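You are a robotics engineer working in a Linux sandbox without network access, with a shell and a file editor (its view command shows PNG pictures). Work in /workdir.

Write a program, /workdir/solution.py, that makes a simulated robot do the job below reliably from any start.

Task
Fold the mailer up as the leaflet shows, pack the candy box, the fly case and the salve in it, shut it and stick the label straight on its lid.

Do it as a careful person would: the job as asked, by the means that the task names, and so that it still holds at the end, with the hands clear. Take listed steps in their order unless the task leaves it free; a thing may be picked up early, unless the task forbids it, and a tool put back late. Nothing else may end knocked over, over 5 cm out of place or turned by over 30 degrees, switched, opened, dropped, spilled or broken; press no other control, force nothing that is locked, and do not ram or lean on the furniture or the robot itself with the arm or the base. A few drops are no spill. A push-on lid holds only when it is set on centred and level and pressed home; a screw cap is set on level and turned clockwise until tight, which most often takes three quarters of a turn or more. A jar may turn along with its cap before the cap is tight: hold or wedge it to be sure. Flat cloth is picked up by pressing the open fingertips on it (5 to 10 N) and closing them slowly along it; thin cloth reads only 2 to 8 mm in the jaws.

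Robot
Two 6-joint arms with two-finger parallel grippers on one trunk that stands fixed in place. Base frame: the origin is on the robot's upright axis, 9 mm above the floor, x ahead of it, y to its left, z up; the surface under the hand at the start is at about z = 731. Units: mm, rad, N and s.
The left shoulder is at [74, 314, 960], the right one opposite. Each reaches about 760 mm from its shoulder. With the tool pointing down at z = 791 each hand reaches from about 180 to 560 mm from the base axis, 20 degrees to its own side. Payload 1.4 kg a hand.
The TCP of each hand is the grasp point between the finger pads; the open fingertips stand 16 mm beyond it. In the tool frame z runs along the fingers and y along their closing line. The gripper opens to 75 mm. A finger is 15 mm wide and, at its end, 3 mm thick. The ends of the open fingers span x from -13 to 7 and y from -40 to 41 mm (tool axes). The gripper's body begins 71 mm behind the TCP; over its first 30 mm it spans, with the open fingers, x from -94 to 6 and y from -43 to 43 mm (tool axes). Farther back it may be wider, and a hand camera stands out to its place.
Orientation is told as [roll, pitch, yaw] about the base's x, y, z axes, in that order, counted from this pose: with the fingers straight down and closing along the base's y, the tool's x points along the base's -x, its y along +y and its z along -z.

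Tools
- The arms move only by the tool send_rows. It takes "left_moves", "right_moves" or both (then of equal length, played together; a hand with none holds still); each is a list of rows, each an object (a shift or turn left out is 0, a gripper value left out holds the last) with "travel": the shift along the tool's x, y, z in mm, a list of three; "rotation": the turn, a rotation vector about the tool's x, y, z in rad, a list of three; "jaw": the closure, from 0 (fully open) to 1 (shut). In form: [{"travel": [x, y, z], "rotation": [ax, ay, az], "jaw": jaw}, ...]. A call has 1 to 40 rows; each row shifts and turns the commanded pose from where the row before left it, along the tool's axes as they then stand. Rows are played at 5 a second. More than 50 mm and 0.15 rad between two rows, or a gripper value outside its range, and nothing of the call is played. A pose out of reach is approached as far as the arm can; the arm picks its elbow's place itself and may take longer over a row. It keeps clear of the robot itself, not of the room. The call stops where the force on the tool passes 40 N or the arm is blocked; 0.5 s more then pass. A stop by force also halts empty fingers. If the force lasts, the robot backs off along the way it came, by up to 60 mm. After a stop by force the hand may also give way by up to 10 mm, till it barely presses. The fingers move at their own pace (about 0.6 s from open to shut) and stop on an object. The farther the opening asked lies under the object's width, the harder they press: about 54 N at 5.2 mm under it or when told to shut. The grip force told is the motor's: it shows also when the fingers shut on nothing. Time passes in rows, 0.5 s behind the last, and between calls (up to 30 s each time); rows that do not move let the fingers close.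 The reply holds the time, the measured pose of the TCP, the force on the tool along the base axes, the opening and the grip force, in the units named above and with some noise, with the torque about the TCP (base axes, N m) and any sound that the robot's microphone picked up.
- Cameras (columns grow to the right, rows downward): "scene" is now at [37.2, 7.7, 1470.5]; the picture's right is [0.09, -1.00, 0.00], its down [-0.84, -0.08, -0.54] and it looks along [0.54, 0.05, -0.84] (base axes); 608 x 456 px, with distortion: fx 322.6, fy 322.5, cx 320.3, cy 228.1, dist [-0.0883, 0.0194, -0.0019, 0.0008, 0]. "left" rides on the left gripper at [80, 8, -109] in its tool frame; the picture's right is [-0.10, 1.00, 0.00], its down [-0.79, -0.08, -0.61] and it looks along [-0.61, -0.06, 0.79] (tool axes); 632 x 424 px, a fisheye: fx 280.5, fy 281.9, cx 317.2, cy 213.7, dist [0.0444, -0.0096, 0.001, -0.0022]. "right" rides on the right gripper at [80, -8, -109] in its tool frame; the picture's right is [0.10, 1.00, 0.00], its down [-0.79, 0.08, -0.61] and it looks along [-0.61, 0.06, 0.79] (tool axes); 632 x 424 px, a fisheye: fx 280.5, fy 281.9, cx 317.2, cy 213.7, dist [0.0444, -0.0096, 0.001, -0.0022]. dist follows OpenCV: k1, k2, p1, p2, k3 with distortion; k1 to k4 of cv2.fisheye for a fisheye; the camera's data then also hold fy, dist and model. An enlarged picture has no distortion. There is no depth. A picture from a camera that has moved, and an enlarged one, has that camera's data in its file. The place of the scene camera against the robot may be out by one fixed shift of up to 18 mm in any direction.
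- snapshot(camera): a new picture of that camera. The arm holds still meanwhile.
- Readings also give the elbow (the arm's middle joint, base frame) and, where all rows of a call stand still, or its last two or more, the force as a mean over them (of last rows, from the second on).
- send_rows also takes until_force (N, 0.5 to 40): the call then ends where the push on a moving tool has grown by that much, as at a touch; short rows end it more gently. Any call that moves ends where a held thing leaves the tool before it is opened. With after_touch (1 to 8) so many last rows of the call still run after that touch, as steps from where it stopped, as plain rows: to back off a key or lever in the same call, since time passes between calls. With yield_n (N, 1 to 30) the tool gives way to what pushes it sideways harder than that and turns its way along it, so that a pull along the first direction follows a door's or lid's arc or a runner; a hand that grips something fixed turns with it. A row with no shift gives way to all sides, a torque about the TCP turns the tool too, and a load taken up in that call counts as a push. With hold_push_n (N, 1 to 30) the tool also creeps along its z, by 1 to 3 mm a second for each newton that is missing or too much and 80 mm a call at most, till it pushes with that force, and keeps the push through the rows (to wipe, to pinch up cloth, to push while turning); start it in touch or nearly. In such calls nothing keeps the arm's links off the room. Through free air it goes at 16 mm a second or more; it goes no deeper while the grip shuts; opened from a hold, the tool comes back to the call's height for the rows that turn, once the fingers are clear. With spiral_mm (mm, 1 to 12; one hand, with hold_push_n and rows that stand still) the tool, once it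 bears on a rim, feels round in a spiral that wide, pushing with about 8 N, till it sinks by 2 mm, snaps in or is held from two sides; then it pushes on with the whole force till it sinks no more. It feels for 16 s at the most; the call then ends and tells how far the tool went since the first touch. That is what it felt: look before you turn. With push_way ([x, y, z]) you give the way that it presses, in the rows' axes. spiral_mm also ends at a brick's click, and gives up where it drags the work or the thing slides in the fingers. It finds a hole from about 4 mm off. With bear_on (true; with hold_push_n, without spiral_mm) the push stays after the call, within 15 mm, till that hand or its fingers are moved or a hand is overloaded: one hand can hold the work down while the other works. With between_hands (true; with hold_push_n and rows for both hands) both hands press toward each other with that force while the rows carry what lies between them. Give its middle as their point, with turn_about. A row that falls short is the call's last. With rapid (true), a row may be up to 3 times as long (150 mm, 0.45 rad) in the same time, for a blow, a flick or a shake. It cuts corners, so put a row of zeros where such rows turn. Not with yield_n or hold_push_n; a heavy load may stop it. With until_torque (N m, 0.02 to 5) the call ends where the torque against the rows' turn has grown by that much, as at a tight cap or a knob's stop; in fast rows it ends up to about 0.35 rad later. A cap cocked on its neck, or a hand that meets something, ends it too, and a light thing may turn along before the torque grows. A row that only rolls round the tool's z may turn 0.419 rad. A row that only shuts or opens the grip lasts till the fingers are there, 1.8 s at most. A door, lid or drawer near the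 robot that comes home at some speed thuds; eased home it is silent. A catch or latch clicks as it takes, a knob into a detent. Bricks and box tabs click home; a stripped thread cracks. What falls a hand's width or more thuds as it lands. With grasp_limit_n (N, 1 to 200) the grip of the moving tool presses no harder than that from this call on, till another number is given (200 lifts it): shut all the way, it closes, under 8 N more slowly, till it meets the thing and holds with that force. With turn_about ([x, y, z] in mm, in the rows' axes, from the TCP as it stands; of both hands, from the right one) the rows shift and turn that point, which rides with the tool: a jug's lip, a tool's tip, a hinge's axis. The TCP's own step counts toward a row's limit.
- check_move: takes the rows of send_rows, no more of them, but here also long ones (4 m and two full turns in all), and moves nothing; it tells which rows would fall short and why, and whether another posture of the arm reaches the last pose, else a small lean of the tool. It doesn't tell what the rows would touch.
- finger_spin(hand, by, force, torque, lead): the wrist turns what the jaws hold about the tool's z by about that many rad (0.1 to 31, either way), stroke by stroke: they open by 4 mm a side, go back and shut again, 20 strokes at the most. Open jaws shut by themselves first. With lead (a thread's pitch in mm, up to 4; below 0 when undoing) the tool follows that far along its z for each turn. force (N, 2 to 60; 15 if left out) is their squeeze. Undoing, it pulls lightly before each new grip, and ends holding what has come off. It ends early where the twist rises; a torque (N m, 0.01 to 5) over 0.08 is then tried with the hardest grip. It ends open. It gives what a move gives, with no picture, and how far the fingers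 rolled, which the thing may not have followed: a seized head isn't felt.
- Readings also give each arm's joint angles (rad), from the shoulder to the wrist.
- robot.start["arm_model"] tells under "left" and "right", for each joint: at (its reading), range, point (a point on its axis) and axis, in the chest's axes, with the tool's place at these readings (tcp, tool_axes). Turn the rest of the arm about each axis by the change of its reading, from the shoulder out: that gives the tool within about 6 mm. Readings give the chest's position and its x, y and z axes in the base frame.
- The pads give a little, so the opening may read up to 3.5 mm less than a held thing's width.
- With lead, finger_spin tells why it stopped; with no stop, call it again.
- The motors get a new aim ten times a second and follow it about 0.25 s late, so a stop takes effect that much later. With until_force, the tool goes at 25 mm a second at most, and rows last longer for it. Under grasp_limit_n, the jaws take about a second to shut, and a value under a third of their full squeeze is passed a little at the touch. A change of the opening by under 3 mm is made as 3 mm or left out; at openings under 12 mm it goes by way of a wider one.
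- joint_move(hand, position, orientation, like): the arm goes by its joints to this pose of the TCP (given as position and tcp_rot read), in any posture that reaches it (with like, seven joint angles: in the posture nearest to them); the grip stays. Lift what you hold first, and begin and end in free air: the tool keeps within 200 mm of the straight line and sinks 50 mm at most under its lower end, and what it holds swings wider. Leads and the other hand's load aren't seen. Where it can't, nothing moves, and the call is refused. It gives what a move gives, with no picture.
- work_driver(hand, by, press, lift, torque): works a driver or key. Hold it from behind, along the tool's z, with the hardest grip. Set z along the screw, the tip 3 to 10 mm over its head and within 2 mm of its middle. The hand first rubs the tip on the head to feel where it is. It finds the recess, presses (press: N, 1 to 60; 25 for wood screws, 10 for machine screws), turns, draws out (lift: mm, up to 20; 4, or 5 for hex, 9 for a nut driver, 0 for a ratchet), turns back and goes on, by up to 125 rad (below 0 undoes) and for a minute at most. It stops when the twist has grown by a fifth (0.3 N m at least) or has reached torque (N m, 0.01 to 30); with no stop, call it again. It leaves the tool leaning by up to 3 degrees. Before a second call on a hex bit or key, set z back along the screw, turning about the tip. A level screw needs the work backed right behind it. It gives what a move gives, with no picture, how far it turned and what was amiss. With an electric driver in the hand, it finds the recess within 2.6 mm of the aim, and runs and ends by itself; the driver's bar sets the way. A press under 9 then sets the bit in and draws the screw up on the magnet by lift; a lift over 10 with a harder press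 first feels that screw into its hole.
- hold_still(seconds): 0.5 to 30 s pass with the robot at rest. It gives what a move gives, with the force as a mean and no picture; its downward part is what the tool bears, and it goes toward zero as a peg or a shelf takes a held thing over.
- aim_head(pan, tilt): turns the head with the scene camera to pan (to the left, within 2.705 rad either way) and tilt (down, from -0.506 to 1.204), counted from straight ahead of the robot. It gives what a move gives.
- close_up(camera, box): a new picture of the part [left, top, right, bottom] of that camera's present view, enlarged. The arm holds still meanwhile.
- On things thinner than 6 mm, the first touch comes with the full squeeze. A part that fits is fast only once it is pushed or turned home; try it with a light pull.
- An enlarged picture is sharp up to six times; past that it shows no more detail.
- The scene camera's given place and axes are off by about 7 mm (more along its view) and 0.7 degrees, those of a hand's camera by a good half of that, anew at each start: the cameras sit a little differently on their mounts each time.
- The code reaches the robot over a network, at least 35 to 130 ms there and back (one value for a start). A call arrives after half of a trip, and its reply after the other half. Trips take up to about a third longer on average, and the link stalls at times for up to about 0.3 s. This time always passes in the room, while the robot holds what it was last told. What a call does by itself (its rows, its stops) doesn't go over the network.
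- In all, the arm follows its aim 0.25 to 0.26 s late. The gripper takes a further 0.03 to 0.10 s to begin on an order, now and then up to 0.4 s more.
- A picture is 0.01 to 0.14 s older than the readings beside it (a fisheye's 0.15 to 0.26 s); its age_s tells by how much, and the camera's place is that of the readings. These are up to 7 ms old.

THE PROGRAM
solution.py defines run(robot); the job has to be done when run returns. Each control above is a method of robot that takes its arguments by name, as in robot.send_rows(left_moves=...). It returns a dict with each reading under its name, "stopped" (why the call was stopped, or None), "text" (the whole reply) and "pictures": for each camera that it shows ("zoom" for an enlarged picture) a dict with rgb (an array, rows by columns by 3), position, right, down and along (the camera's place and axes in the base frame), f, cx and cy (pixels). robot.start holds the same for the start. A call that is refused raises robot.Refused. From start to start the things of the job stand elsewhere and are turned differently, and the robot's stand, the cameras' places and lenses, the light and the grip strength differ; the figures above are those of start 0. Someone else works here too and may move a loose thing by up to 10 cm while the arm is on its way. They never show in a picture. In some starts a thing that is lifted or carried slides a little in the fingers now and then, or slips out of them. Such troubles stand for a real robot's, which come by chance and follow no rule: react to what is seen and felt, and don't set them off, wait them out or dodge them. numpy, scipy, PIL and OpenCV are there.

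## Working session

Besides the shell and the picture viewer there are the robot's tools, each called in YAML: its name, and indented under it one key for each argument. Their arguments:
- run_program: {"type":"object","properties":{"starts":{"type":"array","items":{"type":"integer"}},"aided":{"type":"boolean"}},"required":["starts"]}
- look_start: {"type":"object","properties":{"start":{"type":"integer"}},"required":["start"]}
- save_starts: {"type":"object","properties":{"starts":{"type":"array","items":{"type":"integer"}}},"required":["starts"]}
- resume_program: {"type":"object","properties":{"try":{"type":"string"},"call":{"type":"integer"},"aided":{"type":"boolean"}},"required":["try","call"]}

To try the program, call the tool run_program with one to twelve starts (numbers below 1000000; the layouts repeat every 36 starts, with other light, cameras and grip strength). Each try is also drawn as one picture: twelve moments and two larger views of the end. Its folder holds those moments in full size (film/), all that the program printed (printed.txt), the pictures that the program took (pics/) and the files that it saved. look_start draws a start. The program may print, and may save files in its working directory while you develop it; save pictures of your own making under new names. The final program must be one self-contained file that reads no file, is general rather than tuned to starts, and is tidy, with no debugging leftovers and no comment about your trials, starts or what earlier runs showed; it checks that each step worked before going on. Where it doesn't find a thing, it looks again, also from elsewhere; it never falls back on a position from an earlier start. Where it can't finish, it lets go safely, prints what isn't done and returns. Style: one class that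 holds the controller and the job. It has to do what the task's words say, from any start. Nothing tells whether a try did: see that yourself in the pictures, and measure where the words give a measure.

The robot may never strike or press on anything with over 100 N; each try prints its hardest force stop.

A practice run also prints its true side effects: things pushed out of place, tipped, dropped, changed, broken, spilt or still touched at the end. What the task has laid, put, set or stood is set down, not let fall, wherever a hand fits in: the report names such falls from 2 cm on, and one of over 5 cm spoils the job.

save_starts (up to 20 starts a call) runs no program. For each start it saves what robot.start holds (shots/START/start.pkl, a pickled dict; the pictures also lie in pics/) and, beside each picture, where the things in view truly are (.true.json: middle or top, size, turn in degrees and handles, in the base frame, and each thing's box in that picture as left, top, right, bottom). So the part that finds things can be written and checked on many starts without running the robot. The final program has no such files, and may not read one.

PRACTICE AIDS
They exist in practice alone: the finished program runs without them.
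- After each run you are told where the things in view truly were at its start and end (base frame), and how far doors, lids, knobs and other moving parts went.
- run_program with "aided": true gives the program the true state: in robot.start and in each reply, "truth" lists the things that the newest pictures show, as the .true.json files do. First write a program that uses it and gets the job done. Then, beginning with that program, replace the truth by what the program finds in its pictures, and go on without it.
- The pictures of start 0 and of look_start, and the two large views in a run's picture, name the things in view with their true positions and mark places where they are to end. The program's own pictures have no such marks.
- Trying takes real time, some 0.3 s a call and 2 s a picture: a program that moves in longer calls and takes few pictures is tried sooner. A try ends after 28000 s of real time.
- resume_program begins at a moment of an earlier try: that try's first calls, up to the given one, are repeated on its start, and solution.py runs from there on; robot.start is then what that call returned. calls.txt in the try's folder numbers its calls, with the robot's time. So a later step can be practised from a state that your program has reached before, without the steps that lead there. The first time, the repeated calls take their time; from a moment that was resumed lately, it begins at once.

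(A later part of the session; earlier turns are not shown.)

```bash
cd /workdir && cat c1.py c2.py
```

```text
FRICTION_LAG = np.array([4.5, 13, 9, 10, 8, 8]) / 1000
STIFFNESS = np.array([80, 80, 80, 10, 10, 10.0])
ELBOW_UP = np.array([0, 0.8, 1.4, 0.9, 1.5, 0])
ERROR_SPREAD = np.array([[20, 20, 20, .02, .02, .03], [.01, .02, .02, .04, .04, .08], [0, .001, .002, .006, .006, 0],
                         [0, 0, 0, .004, .004, .002], [4, 4, 4, .01, .01, .01]])
SIDE = {"left": 1, "right": -1}
OTHER = {"left": "right", "right": "left"}
PARK = {h: frame([240, SIDE[h] * 400, 1000], DOWN) for h in HANDS}
UP = np.array([0, 0, 1.0])
END = (0, 0, TIP)
FLAT_END = (0, -3, TIP)
CORNER = (7, 0, TIP)
FAR_TIP = (7, 22, TIP)
FINGERTIPS = [[6.5, -39.3, TIP], [6.5, 39.3, TIP]]
# Views of the flat blank for a hand's camera: tilt and place.
VIEWS = [((0, 0, 0), (-50, 30, 170)), ((-35, 20, 10), (-60, 100, 130)), ((-10, 42, 0), (-60, 150, 125)),
         ((15, 35, 25), (-130, 80, 125)), ((20, 0, 30), (-160, 0, 125)), ((45, 10, 5), (-60, -20, 125)),
         ((60, -8, -8), (-10, 130, 125)), ((90, 28, 0), (-30, 170, 125)), ((90, 10, 30), (-110, 60, 125)),
         ((130, 25, 15), (-20, 90, 140))]
MIDDLE = (38.6, 0, 0)
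# Small panels, on which a fingertip has the best hold of the flat blank.
SPOTS = np.array([(x, s * y, 0) for x, y in ((-78, 112), (0, 128), (78, 112), (165, 105)) for s in (1, -1)])
SLIDE_TILTS = [(50, 25, 12), (10, 22, 8), (90, 15, 20), (10, 10, 0), (-30, 10, 0), (120, 12, 12), (-45, 8, 20)]
FETCH_TILT = (45, 50, 18)
CLAMP_TILT = (0, 0, 50)
DAB_TILT = (90, 45, 5)
SHUT = {"lid": 90, "tuck": 90}
LABEL_PLACE = (1.5, -20, 60)
LABEL_DROOP = 5
GRIP = frame([-4, 0, 3], turn([0, 1, 0], -10) @ DOWN) @ frame([-7, 0, -TIP])
# The roll of a side: the outer and the inner wall's angles, how far up the finger bears, the opening, the lean.
ROLL = [(60, 35, 38, 54, 15), (80, 45, 38, 62, 15), (92, 55, 40, 72, 15), (92, 80, 43, 72, 18), (92, 86, 44, 54, 18),
        (92, 100, 45, 54, 15), (92, 120, 46, 48, 10), (91, 135, 46, 40, 5), (90, 150, 46, 30, 0)]
# What each part of the work asks of the mailer's place: the room that card and hands take up round it (as balls),
# the least x and y for the arms' reach, and the best heading.
FOR_BLANK = (np.vstack([np.c_[RIM[::6], np.zeros(len(RIM[::6]))],
                        [(67, 269, 82, 20), (57, 301, 146, 20), (144, 215, 235, 13), (125, 268, 255, 13), (85, 160, 55, 20),
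                         (-125, -190, 80, 25), (49, -155, 53, 20), (181, -181, 59, 13), (249, -211, 89, 13), (97, -216, 114, 13),
                         (-46, 270, 106, 20), (-216, 166, 74, 20)]]), (440, -20), 0)
FOR_RIGHT = (np.vstack([string((-110, -150, 10), (70, -190, 10), 25, 3),
                        [(0, -110, 0, 25), (55, 95, 0, 0), (65, 130, 120, 0), (16, 150, 111, 20), (101, -64, 103, 13),
                         (136, -123, 237, 36), (-195, 100, 100, 20)]]), (435, 40), 8)
FOR_TUCK = (np.vstack([string((-115, -244, 112), (-175, -247, 130), 45, 2), FOR_RIGHT[0][3:]]), (435, 40), 8)
FOR_EARS = (np.vstack([string((-40, -225, 10), (40, -215, 10), 20, 2), [(40, -268, 82, 20), (-160, -215, 90, 20)], FOR_RIGHT[0][:6]]), (420, 0), 8)
FOR_LEFT = (np.array([(102, 217, 194, 13), (65, 303, 149, 20), (63, 275, 128, 20), (80, 130, 110, 10), (-60, -115, 95, 15),
                      (55, 95, 0, 0), (55, -95, 0, 0), (-55, -95, 0, 0), (55, -130, 90, 0), (-195, -100, 100, 20)]), (425, -20), 4)
# The things to pack: the width across the grip, and where each is to lie in the mailer.
GOODS = {"candy box": (48, (12, -26, 1.5)), "salve": (49, (12, 43, 1.5)), "fly case": (36, (10, 0, 18.5))}


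def lean(yaw=0.0, left=0.0, ahead=0.0):
    """Tool axes: fingers down, turned by yaw, then swung to point to the left and ahead (degrees)."""
    return turn([1, 0, 0], left) @ turn([0, 1, 0], -ahead) @ turn(UP, yaw) @ DOWN


def heading(T):
    return float(np.degrees(np.arctan2(T[1, 0], T[0, 0])))


def steps(a, b, step=15):
    return np.linspace(a, b, 2 + int(abs(b - a) / step))[1:]


def polar(hinge, angle, r, off=0.0):
    """(outward, up) of a point r along a flap at this angle, off behind its inner face."""
    c, s = np.cos(np.radians(angle)), np.sin(np.radians(angle))
    return hinge + r * c + off * s, 1.5 + r * s - off * c


def rolled(outer, angle, r, off=0.0):
    """A point r along a side's inner wall that stands at this angle on the raised outer wall, off behind it."""
    return np.array([0, *np.add(polar(93.3, outer, 62), polar(0, angle, r, off))]) - (0, 0, 3)


def row(start, end):
    step = inv(start) @ end
    return {"travel": step[:3, 3].tolist(), "rotation": rotvec(step).tolist()}


def drawn_back(pose, distance):
    """The tool's frame, moved off half upward and half along the fingers."""
    return frame(distance * unit(UP - pose[:3, 2])) @ pose


class Packer:
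    """Leads the two soft arms and does the job with them. A step that cannot be done raises RuntimeError."""

    def __init__(self, robot):
        self.robot = robot
        self.state = robot.start
        self.arm = {h: arm_model(robot.start, h) for h in HANDS}
        self.sent = {h: self.reading(h) for h in HANDS}
        self.lag = dict.fromkeys(HANDS, FRICTION_LAG)
        self.stay()
        self.adrift = True
        self.clicks = 0
        self.level = self.box = self.work = np.eye(4)
        self.scene = self.table = self.leaflet = self.feeder = None
        self.folds = dict.fromkeys(NAMES[1:], 0.0)
        self.locked = set()
        self.packing, self.packed = False, []

    # The arms

    def reading(self, hand):
        R = Rot.from_euler("xyz", self.state[hand + "_tcp_rot"]).as_matrix()
        return frame(self.state[hand + "_position"], R @ DOWN)

    def motors(self, hand):
        return inverse(self.arm[hand], self.reading(hand), np.array(self.state[hand + "_joint angles"])[JOINTS])[0]

    def tool(self, hand):
        push = -np.array(self.state[hand + "_wrist_force"]) * self.push[hand].any()
        return true_tool(self.arm[hand], self.motors(hand), push)

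    def opening(self, hand):
        return self.state[hand + "_gripper_width"]

    def solve(self, hand, goal, q, push=None):
        """Motor angles that bring the real tool to goal, and the miss in mm."""
        arm = self.arm[hand]
        for _ in range(4):
            before = q
            q, miss = inverse(arm, goal @ inv(true_tool(arm, q, push)) @ forward(arm, q)[0], q)
            if np.abs(q - before).max() < 0.02:
                break
        return q, miss

    def reaches(self, hand, path):
        """Whether the robot would take the hand through these frames without falling short."""
        q, aims = self.q[hand], [self.sent[hand]]
        for goal in path:
            q = self.solve(hand, goal, q)[0]
            aims.append(forward(self.arm[hand], q)[0])
        return "every row is in reach" in self.robot.check_move(**{hand + "_moves": list(map(row, aims, aims[1:]))})["text"]

    def move(self, paths, speed=150, jaw=None, push=None, rest=0, **options):
        """Lead the hands along their lists of frames, together. push: the forces (N, work frame) to end each leg with."""
        paths = {h: p if isinstance(p, list) else [p] for h, p in paths.items()}
        jaw, push = jaw or {}, push or {}
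        legs = max([len(p) for p in paths.values()] + [1])
        for h in [*jaw, *push]:
            paths.setdefault(h, [self.goal[h]] * legs)
        forces = {h: np.broadcast_to(push.get(h, (0, 0, 0)), (legs, 3)) @ self.work[:3, :3].T for h in paths}
        plan = {h: [] for h in paths}
        for leg in range(legs):
            gaps = [inv(self.goal[h]) @ path[leg] for h, path in paths.items()]
            count = 1 + int(max(max(np.linalg.norm(D[:3, 3]) / (speed / 5),
                                    np.linalg.norm(rotvec(D)) / min(0.13, speed / 400)) for D in gaps))
            for h, path in paths.items():
                first, force = self.goal[h], self.push[h]
                for t in np.arange(1, count + 1) / count:
                    self.goal[h] = between(first, path[leg], t)
                    self.push[h] = force + t * (forces[h][leg] - force)
                    q = self.solve(h, self.goal[h], self.q[h], self.push[h])[0]
                    self.way[h] = np.clip(self.way[h] + (q - self.q[h]) / 0.003, -1, 1)
                    self.trim[h] *= np.exp(-np.abs(q - self.q[h]) / 0.05)
                    self.q[h] = q
                    plan[h].append(self.aim(h))
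        self.play(plan, jaw, rest, **options)

    def aim(self, hand):
        """The pose to command so that the motors come to self.q, against friction and the wanted push."""
        arm, q = self.arm[hand], self.q[hand]
        give = forward(arm, q)[1][:3].T @ self.push[hand] / 1000 / STIFFNESS
        return forward(arm, np.clip(q + self.lag[hand] * self.way[hand] + self.trim[hand] + give, *arm["range"].T))[0]

    def play(self, plan, jaw, rest=0, **options):
        """Send the rows that lead through the planned poses; go on after a slip or a row that falls a little short."""
        count = len(next(iter(plan.values()))) + rest
        poses = [{h: plan[h][min(k, len(plan[h]) - 1)] if h in plan else self.sent[h] for h in HANDS} for k in range(count)]
        hands, breaks = list(plan), 0
        while poses:
            rows, trail = {h: [] for h in hands}, []
            for index, aims in enumerate(poses):
                gaps = [inv(self.sent[h]) @ aims[h] for h in hands]
                parts = 1 + int(max(max(np.linalg.norm(D[:3, 3]) / 49, np.linalg.norm(rotvec(D)) / 0.148) for D in gaps))
                for left in range(parts, 0, -1):
                    before, self.sent = self.sent, {h: between(self.sent[h], aims[h], 1 / left) for h in HANDS}
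                    trail.append((index, self.sent))
                    for h in hands:
                        rows[h].append(row(before[h], self.sent[h]))
            for h, opening in jaw.items():
                rows[h][0]["jaw"] = float(np.clip(1 - opening / 75, 0, 1))
            try:
                self.state = self.robot.send_rows(**{h + "_moves": r[:40] for h, r in rows.items()}, **options)
            except self.robot.Refused as refusal:
                self.state = {**self.state, "stopped": str(refusal), "text": ""}
            self.clicks += "heard: click" in self.state["text"]
            stop = self.state["stopped"] or ""
            why = stop or "".join(re.findall(r".*out of reach.*", self.state["text"]))
            played = min(int(re.search(r"row (\d+)|$", why).group(1) or 40), len(trail))
            index, self.sent = trail[played - 1]
            if stop:
                self.sent = {h: self.reading(h) for h in HANDS}
            if why:
                self.adrift, hands, breaks = True, HANDS, breaks + 1
                short = int(re.search(r"short by (\d+)|$", why).group(1) or 99)
                if breaks > 40 or short > 30 and "left the tool" not in stop:
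                    self.stay()
                    raise RuntimeError("a move was cut short: " + why)
            poses = poses[index + (not stop):]

    def stay(self):
        """Drop what was planned, and go on from where the arms are."""
        self.q = {h: self.motors(h) for h in HANDS}
        self.goal = {h: true_tool(self.arm[h], self.q[h]) for h in HANDS}
        self.way, self.trim, self.push = ({h: np.zeros(n) for h in HANDS} for n in (6, 6, 3))

    def settle(self, hand):
        """Take out what friction has left between the goal and the tool, in free air."""
        for _ in range(4):
            if np.linalg.norm(self.tool(hand)[:3, 3] - self.goal[hand][:3, 3]) < 1.2:
                return
            gap = self.q[hand] - self.motors(hand)
            back = (gap * self.way[hand] < 0) & (np.abs(gap) > 0.0015)
            self.trim[hand] = np.where(back, 0, self.trim[hand] + 0.8 * gap)
            self.way[hand] = np.where(back, 0.8 * np.sign(gap), self.way[hand])
            self.play({hand: [self.aim(hand)]}, {})

    def anchor(self):
        """A stop leaves the commanded poses unknown; in free air, a move by the joints fixes them again."""
        for h in HANDS if self.adrift else ():
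            pose = self.aim(h)
            angles = Rot.from_matrix(pose[:3, :3] @ DOWN).as_euler("xyz")
            self.state = self.robot.joint_move(hand=h, position=pose[:3, 3].tolist(), orientation=angles.tolist(),
                                               like=self.state[h + "_joint angles"])
            self.sent[h] = pose
        self.adrift = False

    def wait(self, seconds):
        self.state = self.robot.hold_still(seconds=seconds)
        self.clicks += "heard: click" in self.state["text"]

    def let_go(self):
        """Open the jaws a little where they are, and wide on the way up, as springy card would cling between them."""
        self.move({}, jaw={h: self.opening(h) + 25 for h in HANDS}, grasp_limit_n=200)
        self.move({h: frame(15 * UP) @ self.goal[h] for h in HANDS}, 20, dict.fromkeys(HANDS, 75), rest=3)

    def way_home(self, hand):
        """Frames that lead up from the work to the parking place: straight, or by the joints where the wrist would jam."""
        clear = drawn_back(self.goal[hand], max(self.box[2, 3] + 120 - self.goal[hand][2, 3], 20))
        way = [between(clear, PARK[hand], t) for t in steps(0, 1, 0.11)]
        first = q = self.solve(hand, clear, self.q[hand])[0]
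        for pose in way:
            q, miss = self.solve(hand, pose, q)
            if miss > 15:
                home = self.solve(hand, PARK[hand], ELBOW_UP)[0]
                way = [true_tool(self.arm[hand], first + t * (home - first)) for t in steps(0, 1, 0.11)]
                self.note('home by joints', hand, first)
                break
        return [frame(10 * UP) @ self.goal[hand], clear, *way]

    def withdraw(self, *hands):
        """Take the hands off the work and out of the head's view."""
        away = [h for h in hands or HANDS if not np.allclose(self.goal[h], PARK[h], atol=0.01)]
        if away:
            self.move({h: self.way_home(h) for h in away}, 220)

    def pose(self, hand, point, tilt=(0, 0, 0), tip=END):
        """The tool's frame with its point tip at a point of the work frame; tilt is yaw, inward and ahead.

        All three are written for the left hand and mirrored for the right."""
        s = SIDE[hand]
        return (self.work @ frame(np.multiply(point, [1, s, 1]), lean(-s * tilt[0], -s * tilt[1], tilt[2]))
                @ frame(np.multiply(tip, [-1, -s, -1])))

    def tip(self, hand, tip=END):
        mirror = [1, SIDE[hand], 1]
        return put(inv(self.work) @ self.tool(hand), np.multiply(tip, mirror)) * mirror

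    def go(self, hand, points, tilt=(0, 0, 0), tip=END, speed=120, push=(0, 0, 0), jaw=None, rest=0, **options):
        points = np.atleast_2d(points)
        poses = [self.pose(hand, p, t, tip) for p, t in zip(points, np.broadcast_to(tilt, points.shape))]
        self.move({hand: poses}, speed, None if jaw is None else {hand: jaw},
                  {hand: np.multiply(push, [1, SIDE[hand], 1])}, rest, **options)

    def come(self, hand, points, tilt=(0, 0, 0), tip=END, jaw=0):
        """Come in fast to the first point, and more slowly through the others."""
        tilts = np.broadcast_to(tilt, np.shape(points))
        self.go(hand, points[0], tilts[0], tip, 220, jaw=jaw)
        self.go(hand, points[1:], tilts[1:], tip)

    def press(self, hand, x, y, tilt, force=20):
        """Come down on the card and pin it to the table with the fingertips."""
        above = (x, y, 0) + 110 * unit(UP - lean(0, -tilt[1], tilt[2])[:, 2])
        self.come(hand, [above, (x, y, 30), (x, y, 15)], tilt)
        self.pin(hand, x, y, tilt, force)

    def pin(self, hand, x, y, tilt, force=20):
        self.go(hand, [(x, y, z) for z in (5, 1.5, 1.5, 1.5)], tilt, speed=25, push=np.outer([0, 4, force / 2, force], -UP))

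    def hold(self, hand, force=17):
        self.press(hand, -8, 33, (0, 17, 22), force)

    def sweep(self, hand, place, angles, tilt, force=0.0, speed=70, rest=0):
        """Lead the fingertips through place(angle) at tilt(angle), pushing along their way."""
        ahead = np.sign(angles[-1] - angles[0])
        pushes = [force * unit(place(a + ahead) - place(a)) for a in angles]
        self.go(hand, [place(a) for a in angles], [tilt(a) for a in angles], END, speed, pushes, rest=rest)

    def give(self, hand, way):
        """How many mm a newton pushes the tool back along this way of the work frame."""
        lever = forward(self.arm[hand], self.q[hand])[1][:3].T @ self.work[:3, :3] @ np.multiply(way, [1, SIDE[hand], 1])
        return float(np.sum(lever**2 / STIFFNESS)) / 1000

    def rub(self, tracks, tilts):
        """Set the fingertips on something that lies on the table, and draw it along their tracks of points."""
        def poses(k, *heights):
            return {h: [self.pose(h, track[k] + z * UP, tilts[h]) for z in heights] for h, track in tracks.items()}
        forces, last = dict.fromkeys(tracks, 3.0), len(next(iter(tracks.values()))) - 1
        self.move(poses(0, 110, 14), 200, dict.fromkeys(tracks, 0))
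        self.move(poses(0, 0), 25, push=dict.fromkeys(tracks, -3 * UP))
        for k in [*range(1, last + 1), last]:
            ways = {h: unit(track[k] - track[k - 1] + 1e-6) for h, track in tracks.items()}
            self.move(poses(k, 0), 60, push={h: forces[h] * ways[h] * [1, SIDE[h], 1] - 3 * UP for h in tracks})
            for h, track in tracks.items():
                forces[h] = np.clip(forces[h] + (track[k] - self.tip(h)) @ ways[h] / self.give(h, ways[h]), 0, 7)
        self.move(poses(last, 4, 60), 150)

    def bend(self, hand, place, angles, tilt, force=3.0, most=9.0, way=None):
        """Lead the fingertips through place(angle) step by step, pushing as hard as it takes to keep up."""
        least = 0.7 * force
        for angle in angles:
            along = unit(way(angle) if way else place(angle + 1) - place(angle))
            for _ in range(4):
                self.go(hand, place(angle), tilt(angle), END, 70, force * along)
                lag, before = (place(angle) - self.tip(hand)) @ along, force
                force = np.clip(force + 0.8 * lag / self.give(hand, along), least, most)
                if lag < (3 if angle == angles[-1] else 5) or before == most:
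                    break

    # Seeing

    def look(self, point, radius):
        """An enlarged picture of the head's camera round a point; pic["T"] maps the world into it."""
        P = put(self.scene["T"], point)
        u, v = project(self.scene, P)
        half = max(radius * self.scene["f"] / P[2], 38)
        height, width = self.scene["rgb"].shape[:2]
        box = np.clip([u - half * 4 / 3, v - half, u + half * 4 / 3, v + half], 0, [width, height] * 2)
        pic = dict(self.robot.close_up(camera="scene", box=[int(b) for b in box])["pictures"]["zoom"])
        pic["T"] = inv(self.level @ camera_frame(pic))
        return pic

    def overview(self):
        self.scene = dict(self.robot.snapshot(camera="scene")["pictures"]["scene"])
        self.scene["T"] = inv(self.level @ camera_frame(self.scene))
        return self.scene

    def find_blank(self):
        """Find the flat blank. As it lies level, it also tells how the head's camera really sits."""
        self.move({h: [frame([240, self.goal[h][1, 3], 1000], DOWN), PARK[h]] for h in HANDS}, 220)
        self.anchor()
        for pan, tilt in ((0.08, 1.05), (0.3, 0.9), (-0.2, 0.9)):
            self.state = self.robot.aim_head(pan=pan, tilt=tilt)
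            T = self.overview()["T"]
            rough = inv(T) @ match_outline(self.scene, T @ frame([420, 0, 741]), range(0, 360, 5), 300)
            pic = self.look(put(rough, [50, 0, 0]), 240)
            T, good, _ = fit_outline(pic, pic["T"] @ rough)
            if good > 100:
                box = inv(pic["T"]) @ T
                self.box = frame(box[:3, 3], turn(UP, heading(box)))
                self.level = self.box @ inv(box)
                self.scene["T"] = self.scene["T"] @ inv(self.level)
                return
        raise RuntimeError("the flat mailer is not to be seen")

    def find_room(self):
        self.table = find_table(self.overview(), put(self.box, MIDDLE))
        self.leaflet = find_leaflet(self.scene, self.table)

    def survey(self, expected):
        """Measure where the mailer is and how its panels stand; expected holds the folds that should have changed."""
        spreads = {name: max(abs(angle - self.folds[name]) + 30, 45) for name, angle in expected.items()}
        flat = {name: 0.0 for name, angle in self.folds.items() if abs(angle) < 8}
        spreads = np.array([0] + [spreads.get(name, 0.5 if name in self.locked else 2 if name in flat else 20) for name in NAMES[1:]])
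        # The step may also have changed nothing, but that takes more evidence.
        guesses = {(0, *{**self.folds, **flat, **change}.values(), 0, 0): doubt for change, doubt in (({}, 8), (expected, 0))}
        # While the back wall is low, the lid's weight may tip the base up.
        backs = self.folds["back"], expected.get("back", 0)
        tips = range(0, 29, 4) if backs[0] < 33 and max(backs) > 5 else [0]
        for shift, swing, enough in ((40, 12, 0.7), (150, 50, 0.7), (260, 60, 0.55)):
            pic = self.look(put(self.box, (25, 0, 50)), shift + (90 if "right top" in self.locked else 145))
            fits = [(doubt, *fit_shape(pic, pic["T"] @ self.box @ across(51.5, -tip), np.array(guess), spreads, shift, swing))
                    for tip in tips for guess, doubt in guesses.items()]
            shape, found = max(fits, key=lambda fit: fit[1] - fit[0])[2:]
            if found > enough:
                self.box = self.work = self.box @ frame([*shape[-2:], 0], turn(UP, shape[0]))
                self.folds = dict(zip(NAMES[1:], shape[1:-2]))
                return
        raise RuntimeError("the mailer is not to be seen as it should be")

    def calibrate(self, hand):
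        """Find the arm's errors from views of the flat blank through the hand's own camera."""
        arm, views, pics, lags = self.arm[hand], [], [], []
        self.work = frame(put(self.box, MIDDLE))
        for tilt, place in VIEWS:
            goal = self.pose(hand, place, tilt, (0, 0, 0))
            back = unit((arm["point"][0] - goal[:3, 3]) * [1, 1, 0])
            goals = (frame(nearer * back) @ goal for nearer in (0, 40, -40, 80, -80, 120, -120, 160, -160))
            goal = next((g for g in goals if self.room(hand, g) > 15 and self.reaches(hand, [g])), None)
            if goal is None:
                continue
            with suppress(RuntimeError):
                self.move({hand: goal}, 220, rest=1)
            if self.adrift:
                self.withdraw()
                self.anchor()
                continue
            lags.append(self.lag[hand] + (self.q[hand] - self.motors(hand)) * self.way[hand])
            pic = dict(self.robot.snapshot(camera=hand)["pictures"][hand])
            pic["mount"] = inv(self.reading(hand)) @ camera_frame(pic)
            pics.append(pic)
            T, good, found = fit_outline(pic, match_outline(pic, inv(camera_frame(pic)) @ self.box, range(-9, 10, 3), 60))
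            if good > 70 and good > 0.85 * found:
                views.append((self.motors(hand), self.box @ inv(T)))
        self.withdraw()
        if len(views) < 5:
            return False
        self.lag[hand] = np.median(lags, 0)
        mount = between(pics[0]["mount"], pics[-1]["mount"], 0.5)
        tips = find_fingertips(pics, put(inv(mount), FINGERTIPS))

        def miss(x):
            e = x.reshape(5, 6) * ERROR_SPREAD
            K = mount @ small(e[4])
            out = [x * 0.6, (project(pics[0], put(inv(K), FINGERTIPS)) - tips).ravel() * 1.5]
            for q, C in views:
                E = K @ inv(C) @ true_tool(arm, q, error=e)
                out += [E[:3, 3], rotvec(E) * 200]
            return np.concatenate(out)
        fit = least_squares(miss, np.zeros(30), loss="soft_l1", f_scale=1.5, max_nfev=25)
        arm["error"] = fit.x.reshape(5, 6) * ERROR_SPREAD
        arm["mount"] = mount @ small(arm["error"][4])
        self.goal[hand] = true_tool(arm, self.q[hand])
        before = self.box
        self.survey({})
        moved = np.linalg.norm(put(inv(before) @ self.box, RIM) - RIM, axis=1).max()
        self.note(hand, 'cal', len(views), fit.fun[30:34], '%.2f' % fit.fun[34:].std(), '%.1f' % moved)
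        return fit.fun[34:].std() < 2 and moved < 4

    def recentre(self):
        """Shift the world, which the head's camera has set, to where the two arms have it."""
        point = self.box[:3, 3]
        shift = frame(point - np.mean([put(small(arm["error"][0]), point) for arm in self.arm.values()], 0))
        self.note('recentre', shift[:3, 3], self.truth.get('mailer', {}).get('centre', point) - point)
        self.level, self.box = shift @ self.level, shift @ self.box
        self.W = shift @ self.__dict__.get('W', shift)
        for h in HANDS:
            self.arm[h]["error"][0, :3] += shift[:3, 3]
            self.goal[h] = shift @ self.goal[h]

    def hand_view(self, hand):
        pic = dict(self.robot.snapshot(camera=hand)["pictures"][hand])
        pic["T"] = inv(self.tool(hand) @ self.arm[hand]["mount"])
        return pic

    def patch_near(self, pic, name, point, half, lift=0.0, slack=14):
        return find_patch(pic, name, frame([*point[:2], self.box[2, 3] + PATCHES[name][1] + lift]), (half, half), slack)

    def find(self, name):
        """Where a thing lies on the table: as the head sees it, or else as a hand does from above its side of the table."""
        hand = "right" if name == "label" else "left"
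        middle = put(inv(self.table), self.leaflet[:3, 3])[1] + (-430 if name == "label" else 70)
        area = self.table @ frame([200, middle, PATCHES[name][1]]), (260, 260 if name == "label" else 400)
        rough = find_patch(self.overview(), name, *area, 20)
        found = None if rough is None else self.patch_near(self.look(rough[:3, 3], 80), name, rough[:3, 3], 80)
        for x, y in ((230, 400), (330, 500), (380, 280), (330, 100)):
            if found is not None:
                break
            self.move({hand: frame([x, SIDE[hand] * y, 1000], DOWN)}, 220, {hand: 75}, rest=1)
            found = find_patch(self.hand_view(hand), name, *area)
        if found is None:
            raise RuntimeError(f"the {name} is not to be seen")
        return found

    def obstacles(self, robot=True, mailer=True):
        """The blocks that the arms keep clear of: each one's frame, half sizes and height."""
        blocks = []
        if robot:
            blocks += [(frame([0, 0, 875]), (160, 450), 0)]
            blocks += [(frame(arm["point"][0] * [1, 1, 0]), (50, 50), 1060) for arm in self.arm.values()]
        if self.leaflet is not None:
            blocks += [(self.leaflet @ frame([65, 210, 0]), (65 - top / 5, 210), top + 60) for top in (0, 60, 120, 190)]
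        if self.feeder is not None:
            blocks += [(self.feeder @ frame([34, 0, 0]), (72, 60), 3)]
        if mailer and self.packing:
            blocks += [(self.box, (55, 95), 60), (self.box @ frame([54, 0, 0]), (4, 130), 160), (self.box @ frame([54, 0, 0]), (4, 80), 212)]
        return blocks

    def clearance(self, balls, **which):
        gaps = []
        for T, halves, top in self.obstacles(**which):
            P = put(inv(T), balls[..., :3])
            P[..., :2] = np.abs(P[..., :2])
            beyond = P - (*halves, top)
            gaps.append(np.linalg.norm(np.maximum(beyond, 0), axis=-1) + np.minimum(beyond.max(-1), 0) - balls[..., 3])
        return np.min(gaps, (0, -1))

    def room(self, hand, pose):
        """By how many mm the arm, fingertips aside, clears the obstacles at this pose; below zero where it does not reach."""
        q, miss = self.solve(hand, pose, ELBOW_UP)
        balls = arm_balls(self.arm[hand], q)
        return -50 - miss if miss > 1 else self.clearance(balls[np.linalg.norm(balls[:, :3] - pose[:3, 3], axis=1) > 35])
```

```bash
cd /workdir && cat c4.py
```

```text
    # Making room

    def drawbacks(self, places, needs):
        """How badly each of these frames of the mailer suits work with these needs."""
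        room, least, angle = needs
        balls = np.array([np.c_[put(T, room[:, :3]), room[:, 3]] for T in places])
        centres = np.array([T[:3, 3] for T in places])
        stretch = np.max([np.linalg.norm((centres - self.arm[h]["point"][0])[:, :2], axis=1) for h in HANDS], 0)
        lacks = [25 - self.clearance(balls, mailer=False), 105 - put(inv(self.table), centres)[:, 0], *0.3 * (least - centres[:, :2]).T,
                 0.2 * (stretch - 500), [abs(heading(T) - angle) for T in places]]
        return np.linalg.norm(np.maximum(lacks, 0), axis=0)

    def best_place(self, needs):
        places = [frame([x, y, self.box[2, 3]], turn(UP, needs[2] + a))
                  for x in range(380, 485, 8) for y in range(-200, 241, 8) for a in (-12, -6, 0, 6)]
        return places[np.argmin(self.drawbacks(places, needs))]

    def slide(self, goal):
        """One stroke of two fingertips that takes the flat blank toward a frame."""
        start = put(self.box, MIDDLE)
        shift, angle = put(goal, MIDDLE) - start, np.clip(heading(inv(self.box) @ goal), -45, 45)
        places = [frame(t * shift) @ about(start, UP, t * angle) @ self.box for t in (0, 0.1, 0.4, 0.7, 1)]
        self.work = frame(start + shift / 2 + 1.5 * UP)
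        tracks, tilts = {}, {}

        def merit(hand, track, tilt):
            room = min(15, *(self.room(hand, self.pose(hand, p, tilt)) for p in track[::2]))
            return track[:, 1].min() + 5 * room - 10 * SLIDE_TILTS.index(tilt)
        for h in HANDS:
            ways = np.stack([put(inv(self.work) @ T, SPOTS) for T in places], 1) * [1, SIDE[h], 1]
            choices = [(track, tilt) for track in ways if track[:, 1].mean() > 60 for tilt in SLIDE_TILTS]
            tracks[h], tilts[h] = max(choices, key=lambda choice: merit(h, *choice))
        self.rub(tracks, tilts)
        self.box = places[-1]

    def place_blank(self):
        """Turn the blank where there is room for that, and slide it to where both hands can work on it."""
        goal = self.best_place(FOR_BLANK)
        route, start = [goal], put(self.box, MIDDLE)
        if abs(heading(inv(self.box) @ goal)) > 40:
            spots = start + np.mgrid[-120:121:10, -120:121:10, :1].reshape(3, -1).T
            gaps = self.clearance(np.c_[spots, np.full(len(spots), 230)][:, None], robot=False)
            lacks = [15 - gaps, 150 - put(inv(self.table), spots)[:, 0], 350 - spots[:, 0], 0.1 * np.linalg.norm(spots - start, axis=1)]
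            spot = spots[np.linalg.norm(np.maximum(lacks, 0), axis=0).argmin()]
            route = [frame(spot, T[:3, :3]) @ inv(frame(MIDDLE)) for T in (self.box, goal)] + route
        middles = [T @ frame(MIDDLE) for T in [self.box] + route]
        swept = np.vstack([put(between(A, B, t), RIM[::4] - MIDDLE) for A, B in zip(middles, middles[1:]) for t in steps(0, 1, 0.05)])
        for name in GOODS:
            for _ in range(3):
                thing = self.find(name)
                if np.abs(put(inv(thing), swept)[:, :2] / (np.array(PATCHES[name][0]) / 2 + 15)).max(1).min() > 1:
                    break
                self.attempt({}, self.drag, name, thing, swept)
        for stop in route:
            for _ in range(6):
                if np.linalg.norm(put(stop, RIM) - put(self.box, RIM), axis=1).max() > 18:
                    self.attempt({}, self.slide, stop)
        if self.drawbacks([self.box], FOR_BLANK)[0] > self.drawbacks([goal], FOR_BLANK)[0] + 30:
            raise RuntimeError("the blank does not slide to its place")

    def shift(self, goal):
        """Take the mailer by its finished left side and slide it to a frame."""
        grip, tilt = (-22, 90, 42), (0, 0, 38)
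        self.come("left", [(-45, 120, 130), (-30, 90, 75), grip], tilt, jaw=36)
        self.go("left", grip, tilt, jaw=0, rest=4, grasp_limit_n=18)
        self.box = self.work = goal
        self.go("left", grip, tilt, speed=60)
        self.go("left", grip, tilt, jaw=30, rest=2, grasp_limit_n=200)

    def place_box(self, needs):
        goal = self.best_place(needs)
        for _ in range(2):
            if np.subtract(*self.drawbacks([self.box, goal], needs)) > 7:
                self.attempt({}, self.shift, goal)

    def drag(self, name, thing, taken):
        """Drag a thing with a fingertip to the nearest handy spot that is clear of the other things and of these points."""
        start, others = thing[:3, 3], [self.find(other)[:3, 3] for other in GOODS if other != name and other not in self.packed]
        shifts = np.mgrid[-240:241:20, -240:241:20, :1].reshape(3, -1).T
        shifts = shifts[np.linalg.norm(shifts, axis=1) > 25]
        spots, way = start + shifts, start + np.array([0.35, 0.7, 1])[:, None] * shifts[:, None]
        on_table, from_leaflet = put(inv(self.table), spots), put(inv(self.leaflet), spots)
        lacks = [70 - on_table[:, 0], from_leaflet[:, 1] - 340, 0.3 * (np.abs(spots[:, 0] - 400) - 90), 80 - cKDTree(taken).query(spots)[0],
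                 55 - self.clearance(np.dstack([way, 0 * way[..., 0]]), robot=False), 0.1 * np.linalg.norm(shifts, axis=1)]
        lacks += [0.5 * ((70, 70, 105) - np.linalg.norm(way - other, axis=2)).max(1) for other in others]
        shifts = shifts[np.linalg.norm(np.maximum(lacks, 0), axis=0).argsort()[:200]]
        shift = next((s for s in shifts if self.grip_on(name, frame(s) @ thing, 28) is not None), shifts[0])
        self.work = frame([*start[:2], self.box[2, 3] + 15.5])
        tilts = [(yaw, inward, ahead) for yaw in (0, 50, 100, 140) for inward in (0, -20, 20) for ahead in (0, -20, 20, 35)]
        paths = {tilt: [self.pose("left", p, tilt) for p in (110 * UP, -10 * UP, shift)] for tilt in tilts}
        tilts.sort(key=lambda tilt: np.abs(tilt).sum() / 50 - min(30, *(self.room("left", pose) for pose in paths[tilt][1:])))
        tilt = next((tilt for tilt in tilts if self.reaches("left", paths[tilt])), tilts[0])
        self.note('drag', name, start[:2], shift[:2], tilt)
        self.rub({"left": np.outer([0, 0.1, 0.6, 1], shift)}, {"left": tilt})

    # Packing

    def grip_on(self, name, thing, margin=15):
        """The left hand's best grip across a thing that lies on the table, or None if there is no room for one."""
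        foot = frame([*thing[:2, 3], self.box[2, 3] - 1.5], thing[:3, :3])
        grips = [foot @ frame(axes=turn(UP, a)) @ GRIP for a in range(0, 360, 30 if name == "salve" else 180)]
        grips.sort(key=lambda G: abs(heading(G @ frame(axes=DOWN)) + 40))
        for grip in grips:
            path = [frame(z * UP) @ grip for z in (80, 40, 0)]
            if all(self.room("left", pose) > margin for pose in path) and self.reaches("left", path):
                return grip
        return None

    def take(self, name, thing):
        """Grip a thing on the table, after a last look from close by."""
        for _ in range(3):
            self.move({"left": frame(80 * UP) @ self.grip_on(name, thing)}, 200, {"left": 75}, rest=1)
            seen = self.patch_near(self.hand_view("left"), name, thing[:3, 3], 160)
            before, thing = thing, thing if seen is None else frame(seen[:3, 3], (thing if name == "salve" else seen)[:3, :3])
            self.note('hand sees', name, seen is not None, (thing - before)[:2, 3], round(heading(thing) - heading(before)))
            grip = self.grip_on(name, thing)
            if grip is None:
                raise RuntimeError(f"there is no room to grip the {name}")
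            if np.linalg.norm((thing - before)[:3, 3]) < 15:
                break
        self.move({"left": frame(25 * UP) @ grip}, 120, {"left": GOODS[name][0] + 24})
        self.settle("left")
        self.move({"left": grip}, 50)
        self.move({}, jaw={"left": 0}, rest=4, grasp_limit_n=12)
        return grip

    def pack(self, name, thing):
        """Carry a thing round the lid's wing and set it down in the mailer, or else back where it lay."""
        def over(x, y, z):
            return self.box @ frame((x, y, z + 0.13 * width), turn(UP, -90) @ turn([1, 0, 0], 15)) @ GRIP

        def carry(*path):
            if abs(self.opening("left") - width) > 8:
                raise RuntimeError(f"the {name} is not in the jaws")
            self.move({"left": list(path)}, 150)
            way.extend(path)
        width, (x, y, z) = GOODS[name]
        way = [self.take(name, thing)]
        try:
            carry(frame(45 * UP) @ way[0])
            carry(max((over(-35, out, 45) for out in (230, 270, 310, 350)),
                      key=lambda stop: min(25, *(self.room("left", between(way[1], stop, t)) for t in steps(0, 1, 0.3)))))
            self.survey({})
            carry(over(-25, 165, 85), over(x - 22, y, 80), over(x - 4, y, z + 20))
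            self.settle("left")
            self.move({"left": over(x, y, z)}, 40, push={"left": -UP})
            if self.tool("left")[2, 3] > self.goal["left"][2, 3] + 14:
                raise RuntimeError(f"the {name} does not go down into the mailer")
        except RuntimeError:
            if self.opening("left") > 8:
                self.move({"left": way[::-1]}, 100)
            raise
        self.move({}, jaw={"left": width + 12}, rest=3, grasp_limit_n=200)
        self.move({"left": [over(x - 18, y, z + 70), over(x - 50, y + 60, z + 120)]}, 150)

    def pack_all(self):
        self.packing = True
        for name, (_, place) in GOODS.items():
            for count in range(1, 9):
                self.place_box(FOR_RIGHT)
                thing = self.find(name)
                if count % 3 == 0 or self.grip_on(name, thing) is None:
                    self.attempt({}, self.drag, name, thing, put(self.box, RIM[RIM_PANEL == 0]))
                    continue
                self.attempt({}, self.pack, name, thing)
                seen = self.patch_near(self.look(self.box[:3, 3], 90), name, self.box[:3, 3], 100, place[2] + 1.5, 20)
                if seen is not None and np.all(np.abs(put(inv(self.box), seen[:3, 3])[:2]) < (30, 60)):
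                    self.packed.append(name)
                    break
            else:
                raise RuntimeError(f"the {name} does not get into the mailer")
        self.packing = False

    # Shutting

    def clamp(self, hand):
        """Hold the mailer down by a side."""
        self.come(hand, [(-40, 150, 120), (-30, 92, 75), (-18, 90, 43)], CLAMP_TILT, jaw=40)
        self.go(hand, (-18, 90, 43), CLAMP_TILT, jaw=0, rest=4, grasp_limit_n=18)
        self.go(hand, (-18, 90, 43), CLAMP_TILT, push=-14 * UP)

    def unclamp(self, hand):
        self.go(hand, (-18, 90, 43), CLAMP_TILT)
        self.go(hand, (-18, 90, 43), CLAMP_TILT, jaw=30, rest=2, grasp_limit_n=200)
        self.go(hand, [(-30, 92, 75), (-45, 170, 130)], [CLAMP_TILT, (0, 0, 30)])

    def fold_wing(self, hand):
        def arc(e):
            c, s = np.cos(np.radians(e)), np.sin(np.radians(e))
            return np.array([55 - 35 * s + 5 * c, 82.2 + 35 * c + 8 * s, 108])

        def tilt(e):
            return 90, 50, np.interp(e, [0, 60], [5, 20])
        self.clamp(OTHER[hand])
        self.come(hand, [(20, 180, 150), (78, 160, 140), (75, 117, 108)], tilt(0))
        self.bend(hand, arc, [0, 20, 40, 60], tilt, 1, 6)
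        self.bend(hand, arc, [75, 90, 105, 125, 145, 160], tilt, 3, 8)
        self.wait(6)
        self.go(hand, [(15, 55, 110), (-6, 80, 112), (-10, 150, 150)], tilt(150))
        self.unclamp(OTHER[hand])

    def fold_tuck(self):
        """Pinch the tuck flap's right end; bearing down on the mailer, fold first the flap and then the lid with it."""
        def grip(lid, tuck, out=0.0):
            folded = about([53, 0, 58], [0, -1, 0], lid) @ about([53, 0, 158], [0, -1, 0], tuck)
            return self.box @ folded @ inv(self.box) @ self.pose("right", (53, 54 + out, 202), (90, 87 - 0.2 * out, 0), CORNER)
        lid, tuck = self.folds["lid"] + self.folds["back"] - 90, self.folds["tuck"]
        self.move({"right": grip(lid, tuck, 70)}, 220, {"right": 44})
        self.move({"right": grip(lid, tuck)}, 80)
        self.settle("right")
        self.move({}, jaw={"right": 0}, rest=3)
        with suppress(RuntimeError):
            self.move({"right": [grip(lid, tuck)] + [grip(0, t) for t in steps(tuck, 114)]}, 80, push={"right": -6 * UP}, rest=12)
            self.move({"right": [grip(a, 102 - a) for a in (10, 22, 34)]}, 80, push={"right": np.outer([-4.5, -3.5, -2.8], UP)})
        self.move({"right": grip(18, 62)}, 80)
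        self.move({}, jaw={"right": 30}, rest=2)
        self.move({"right": grip(18, 60, 70)}, 100)

    def steer_tuck(self):
        """One fingertip on the lid and one on the tuck flap steer the flap in; the right hand backs the mailer."""
        back = (90, 52, 0)

        def fork(a, t, push, backing=0.0, up=0.0, speed=70):
            lid = about([52, 0, 58], [0, -1, 0], a)
            near = put(lid @ about([52, 0, 157.5], [0, -1, 0], t), (54, 12, 197.5))
            ahead, _, rise = (put(lid, (54, 12, 138)) - near) * (1, 1, 2**0.5)
            jaw = np.hypot(ahead, rise)
            pose = self.pose("left", near + up * UP, (90 + np.degrees(np.arctan2(rise, ahead)), 45, 0), (7, -jaw / 2, TIP))
            self.move({"left": pose}, speed, {"left": jaw}, {"left": push, "right": (-backing, 0, 0)})
            return near[0] - self.tip("left", (7, -jaw / 2, TIP))[0]
        lid, tuck = self.folds["lid"] + self.folds["back"] - 90, self.folds["tuck"]
        self.come("right", [(20, 170, 150), (70, 130, 130), (72, 108, 92)], back)
        self.go("left", (-40, 110, 220), (60, 35, 10), speed=220)
        fork(lid, tuck, 0 * UP, up=25, speed=120)
        self.settle("left")
        for a, t, push in ((lid + 3, tuck, (0, 0, -0.5)), (36, 68, (0, 0, -1.5)), (47, 75, (1, 0, -2))):
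            fork(max(a, lid), max(t, tuck), push)
        if self.tool("left")[2, 3] > self.goal["left"][2, 3] + 30:
            raise RuntimeError("the lid does not come down")
        self.go("right", [(70, 40, 84), (68, -8, 42)], back)
        self.go("right", (60, -8, 42), back, speed=30)
        force = 1.8
        for a, t in ((50, 87), (50, 98), (51, 108), (54, 112), (66, 110)):
            lag = fork(a, t, (force, 0, -2), max(0, force - 1.2)) + max(self.tip("right")[0] - 62, 0)
            force = np.clip(force + 0.8 * lag / sum(self.give(h, (1, 0, 0)) for h in HANDS), 0, 5)
        self.move({"left": self.pose("left", (-20, -10, 78), (105, 45, 0), FAR_TIP), "right": self.pose("right", (75, 30, 60), back)},
                  60, {"left": 44}, {"left": -4 * UP})
        self.go("right", [(65, 50, 110), (30, 190, 140)], back)

    def shut_lid(self):
        tilt = (85, 35, 0)
        if self.folds["lid"] < 64:
            self.steer_tuck()
        else:
            self.come("left", [(-30, 60, 170), (-25, 0, 115)], tilt, FAR_TIP, 44)
        self.go("left", (-28, 0, 60), tilt, FAR_TIP, 40, -8 * UP)
        self.wait(10 if self.tip("left", FAR_TIP)[2] < 68 else 0.5)
        self.go("left", [(-28, 0, 68), (-70, 20, 110), (-70, 200, 140)], tilt, FAR_TIP)

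    def shut(self):
        for _ in range(4):
            if self.folds["lid"] < 25:
                for hand, needs in zip(HANDS, (FOR_LEFT, FOR_RIGHT)):
                    if self.folds[hand + " wing"] < 82:
                        self.place_box(needs)
                        self.achieve(hand + " wing", 82, {hand + " wing": 95}, self.fold_wing, hand)
                self.place_box(FOR_TUCK)
                self.achieve("tuck", 50, {"tuck": 60, "lid": 14}, self.fold_tuck)
            self.attempt(SHUT, self.shut_lid)
            if self.folds["lid"] > 84:
                return
        raise RuntimeError("the lid does not shut")

    # The label

    @staticmethod
    def label_grip(side, swing, label, forth=0.0, up=0.0, ahead=55):
        """The right hand's pinch on the near end of a label: its camera to one side, its fingers swung to the left."""
        spot = frame((-22 - swing / 11, -swing / 6, 0), turn(UP, swing))
        return label @ spot @ frame([forth, 0, up], lean(90 * side, 0, ahead)) @ frame([2, 0, -TIP])

    def plan_label(self):
        """The side and swing of a pinch that the wrist can make at both ends, and by how much the mailer has to be turned for it."""
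        def ease(side, swing, angle):
            lid = self.box @ frame(axes=turn(UP, angle - 3)) @ frame(LABEL_PLACE)
            places = (self.feeder, -33, 7), (self.feeder, 0, 6), (self.feeder, 20, 85), (lid, 6, 35)
            room = min(12, *(self.room("right", self.label_grip(side, swing, *place)) for place in places))
            return room + side / 2 - swing / 8 - angle / 3
        return max(product((1, -1), range(0, 76, 15), (0, 10, 20, 30)), key=lambda choice: ease(*choice))

    def turn_box(self, angle):
        """Turn the shut mailer with a fingertip on each side."""
        self.work = self.box @ frame(60 * UP)
        tracks = {h: np.array([turn(UP, t * angle * SIDE[h]) @ (0, 80, 0) for t in (0, 0.1, 0.5, 1)]) for h in HANDS}
        self.rub(tracks, dict.fromkeys(HANDS, SLIDE_TILTS[0]))
        self.box = self.box @ frame(axes=turn(UP, angle))

    def stick_label(self, side, swing):
        """Peel the label off its feeder, after a last look from close by, and lay it on the lid."""
        grip = partial(self.label_grip, side, swing)
        self.move({"right": grip(self.feeder, -30, 70)}, 200, {"right": 30}, rest=1)
        seen = find_patch(self.hand_view("right"), "label", frame(self.feeder[:3, 3]), (160, 160), by_size=True)
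        self.note('hand sees label', None if seen is None else (put(inv(self.feeder), seen[:3, 3]), round(heading(inv(self.feeder) @ seen), 1)))
        label = self.feeder if seen is None else seen
        if np.linalg.norm((label - self.feeder)[:3, 3]) > 30:
            raise RuntimeError("the feeder has been moved")
        self.move({"right": grip(label, -33, 3 + swing / 25)}, 120)
        self.settle("right")
        self.move({"right": grip(label, 0, 1.5 + swing / 25)}, 50)
        self.settle("right")
        self.move({"right": grip(label, 0, 5)}, 50)
        with suppress(RuntimeError):
            self.move({}, jaw={"right": 0}, rest=3)
        self.move({"right": [grip(label, *peel) for peel in ((0, 6), (4, 20), (17, 43), (22, 85))]}, 30, {"right": 0})
        self.anchor()
        self.lay_label(side, swing)

    def lay_label(self, side, swing):
        """Lay the pinched label on the lid from its far end on, and let go once the other hand has pinned it."""
        def sloping(slope, ahead, more=0.0):
            length = put(inv(grip(np.eye(4), 0, 0, 90)), (37.5, 30, 0))[2] - TIP + 4
            return grip(target, length * (1 - np.cos(np.radians(slope))) - 4, length * np.sin(np.radians(slope)) + more, ahead)
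        grip = partial(self.label_grip, side, swing)
        self.work = self.box @ frame(LABEL_PLACE)
        self.move({"right": grip(self.work, 0, 85, 70)}, 120, {"right": 0}, rest=2)
        held = self.tool("right") @ inv(grip(np.eye(4), 0, 0, 90 + LABEL_DROOP))
        pic = self.look(held[:3, 3], 70)
        slid = find_patch({**pic, "T": pic["T"] @ held}, "label", np.eye(4), (85, 85))
        self.note("held", None if slid is None else (slid[:2, 3], round(heading(slid), 1)))
        self.keep("held", held=held)  # DEV
        # A label that is pinched at a slant turns a little as the jaws tilt it.
        target = self.work @ (frame(axes=turn(UP, -5.5 * np.sin(np.radians(2 * swing)))) if slid is None else inv(slid))
        self.move({"right": sloping(35, 55, 45)}, 120)
        self.go("left", (10, 80, 50), (90, 55, 5), speed=200, jaw=0)
        self.move({"right": sloping(35, 55, 8)}, 50)
        self.settle("right")
        self.move({"right": [sloping(*way) for way in ((35, 55), (25, 60), (14, 65), (5, 67))]}, 30)
        self.dab(15, 0)
        lower = frame([0, -10 * side, 0])
        self.move({"right": grip(target, -4, 5, 67) @ lower}, 30, {"right": 20}, rest=2)
        self.move({"right": [grip(target, -24, 4, 66) @ lower, grip(target, -42, 7, 62) @ lower]}, 20)
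        self.move({"right": grip(target, -40, 60)}, 120)
        self.go("left", [(15, 0, 8), (5, 60, 60)], DAB_TILT, CORNER)

    def dab(self, x, y):
        self.go("left", [(x, y + 5, 22), (x, y, 8)], DAB_TILT, CORNER, jaw=0)
        self.go("left", (x, y, -2), DAB_TILT, CORNER, 30, -6 * UP, rest=3)

    def smooth_label(self, label):
        self.work = frame(label[:3, 3], self.box[:3, :3])
        self.go("left", (0, 60, 70), DAB_TILT, CORNER, 220)
        for x, y in ((0, 0), (-27, 0), (-28, 20), (0, 21), (28, 20), (28, -20), (0, -21), (-28, -20)):
            self.dab(x, y)
            self.go("left", (x, y, 12), DAB_TILT, CORNER, 60)

    def label_on_lid(self):
        top = put(self.box, 60 * UP)
        return self.patch_near(self.look(top, 90), "label", top, 130, -13.5)

    def label(self):
        for count in range(6):
            self.feeder = self.find("label")
            side, swing, angle = self.plan_label()
            self.note('label by', str(side), swing, angle)
            if angle and count < 3:
                self.attempt(SHUT, self.turn_box, angle)
                continue
            self.attempt(SHUT, self.stick_label, side, swing)
            label, spot = self.label_on_lid(), self.feeder[:3, 3]
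            # A label that is neither on the lid nor on the feeder still clings to a finger.
            if label is None and self.patch_near(self.look(spot, 160), "label", spot, 160) is None:
                self.attempt(SHUT, self.lay_label, side, swing)
                label = self.label_on_lid()
            if label is not None:
                break
        else:
            raise RuntimeError("the label does not get onto the lid")
        skew = heading(inv(self.box) @ label)
        self.note("label", put(inv(self.box), label[:3, 3]), round(skew, 1))
        self.attempt(SHUT, self.smooth_label, label)
        self.achieve("lid", 84, SHUT, self.shut_lid)
        if abs(skew) > 8:
            raise RuntimeError("the label sticks askew")

    # The whole job

    def prepare(self):
        self.find_blank()
        self.find_room()
        for hand in HANDS:
            if not any(self.calibrate(hand) for _ in range(3)):
                raise RuntimeError(f"the {hand} hand's camera does not make out the blank")
        self.recentre()
        self.find_room()
        self.feeder = self.find("label")
        self.place_blank()

    def fold_up(self):
        self.fold_walls()
        self.fold_side("left")
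        self.place_box(FOR_EARS)
        self.fold_side("right")

    def do_job(self):
        stages = {"laying the blank ready": self.prepare, "folding it up": self.fold_up, "packing": self.pack_all,
                  "shutting the lid": self.shut, "sticking the label on": self.label}
        try:
            for name in list(stages):
                stages[name]()
                del stages[name]
        except (RuntimeError, self.robot.Refused) as trouble:
            print(f"Stopped, as {trouble}. Not done: {', '.join(stages)}.")
            with suppress(RuntimeError, self.robot.Refused):
                self.let_go()
                self.withdraw()
        else:
            print("The mailer is folded, packed, shut and labelled.")


def run(robot):
    Packer(robot).do_job()
```

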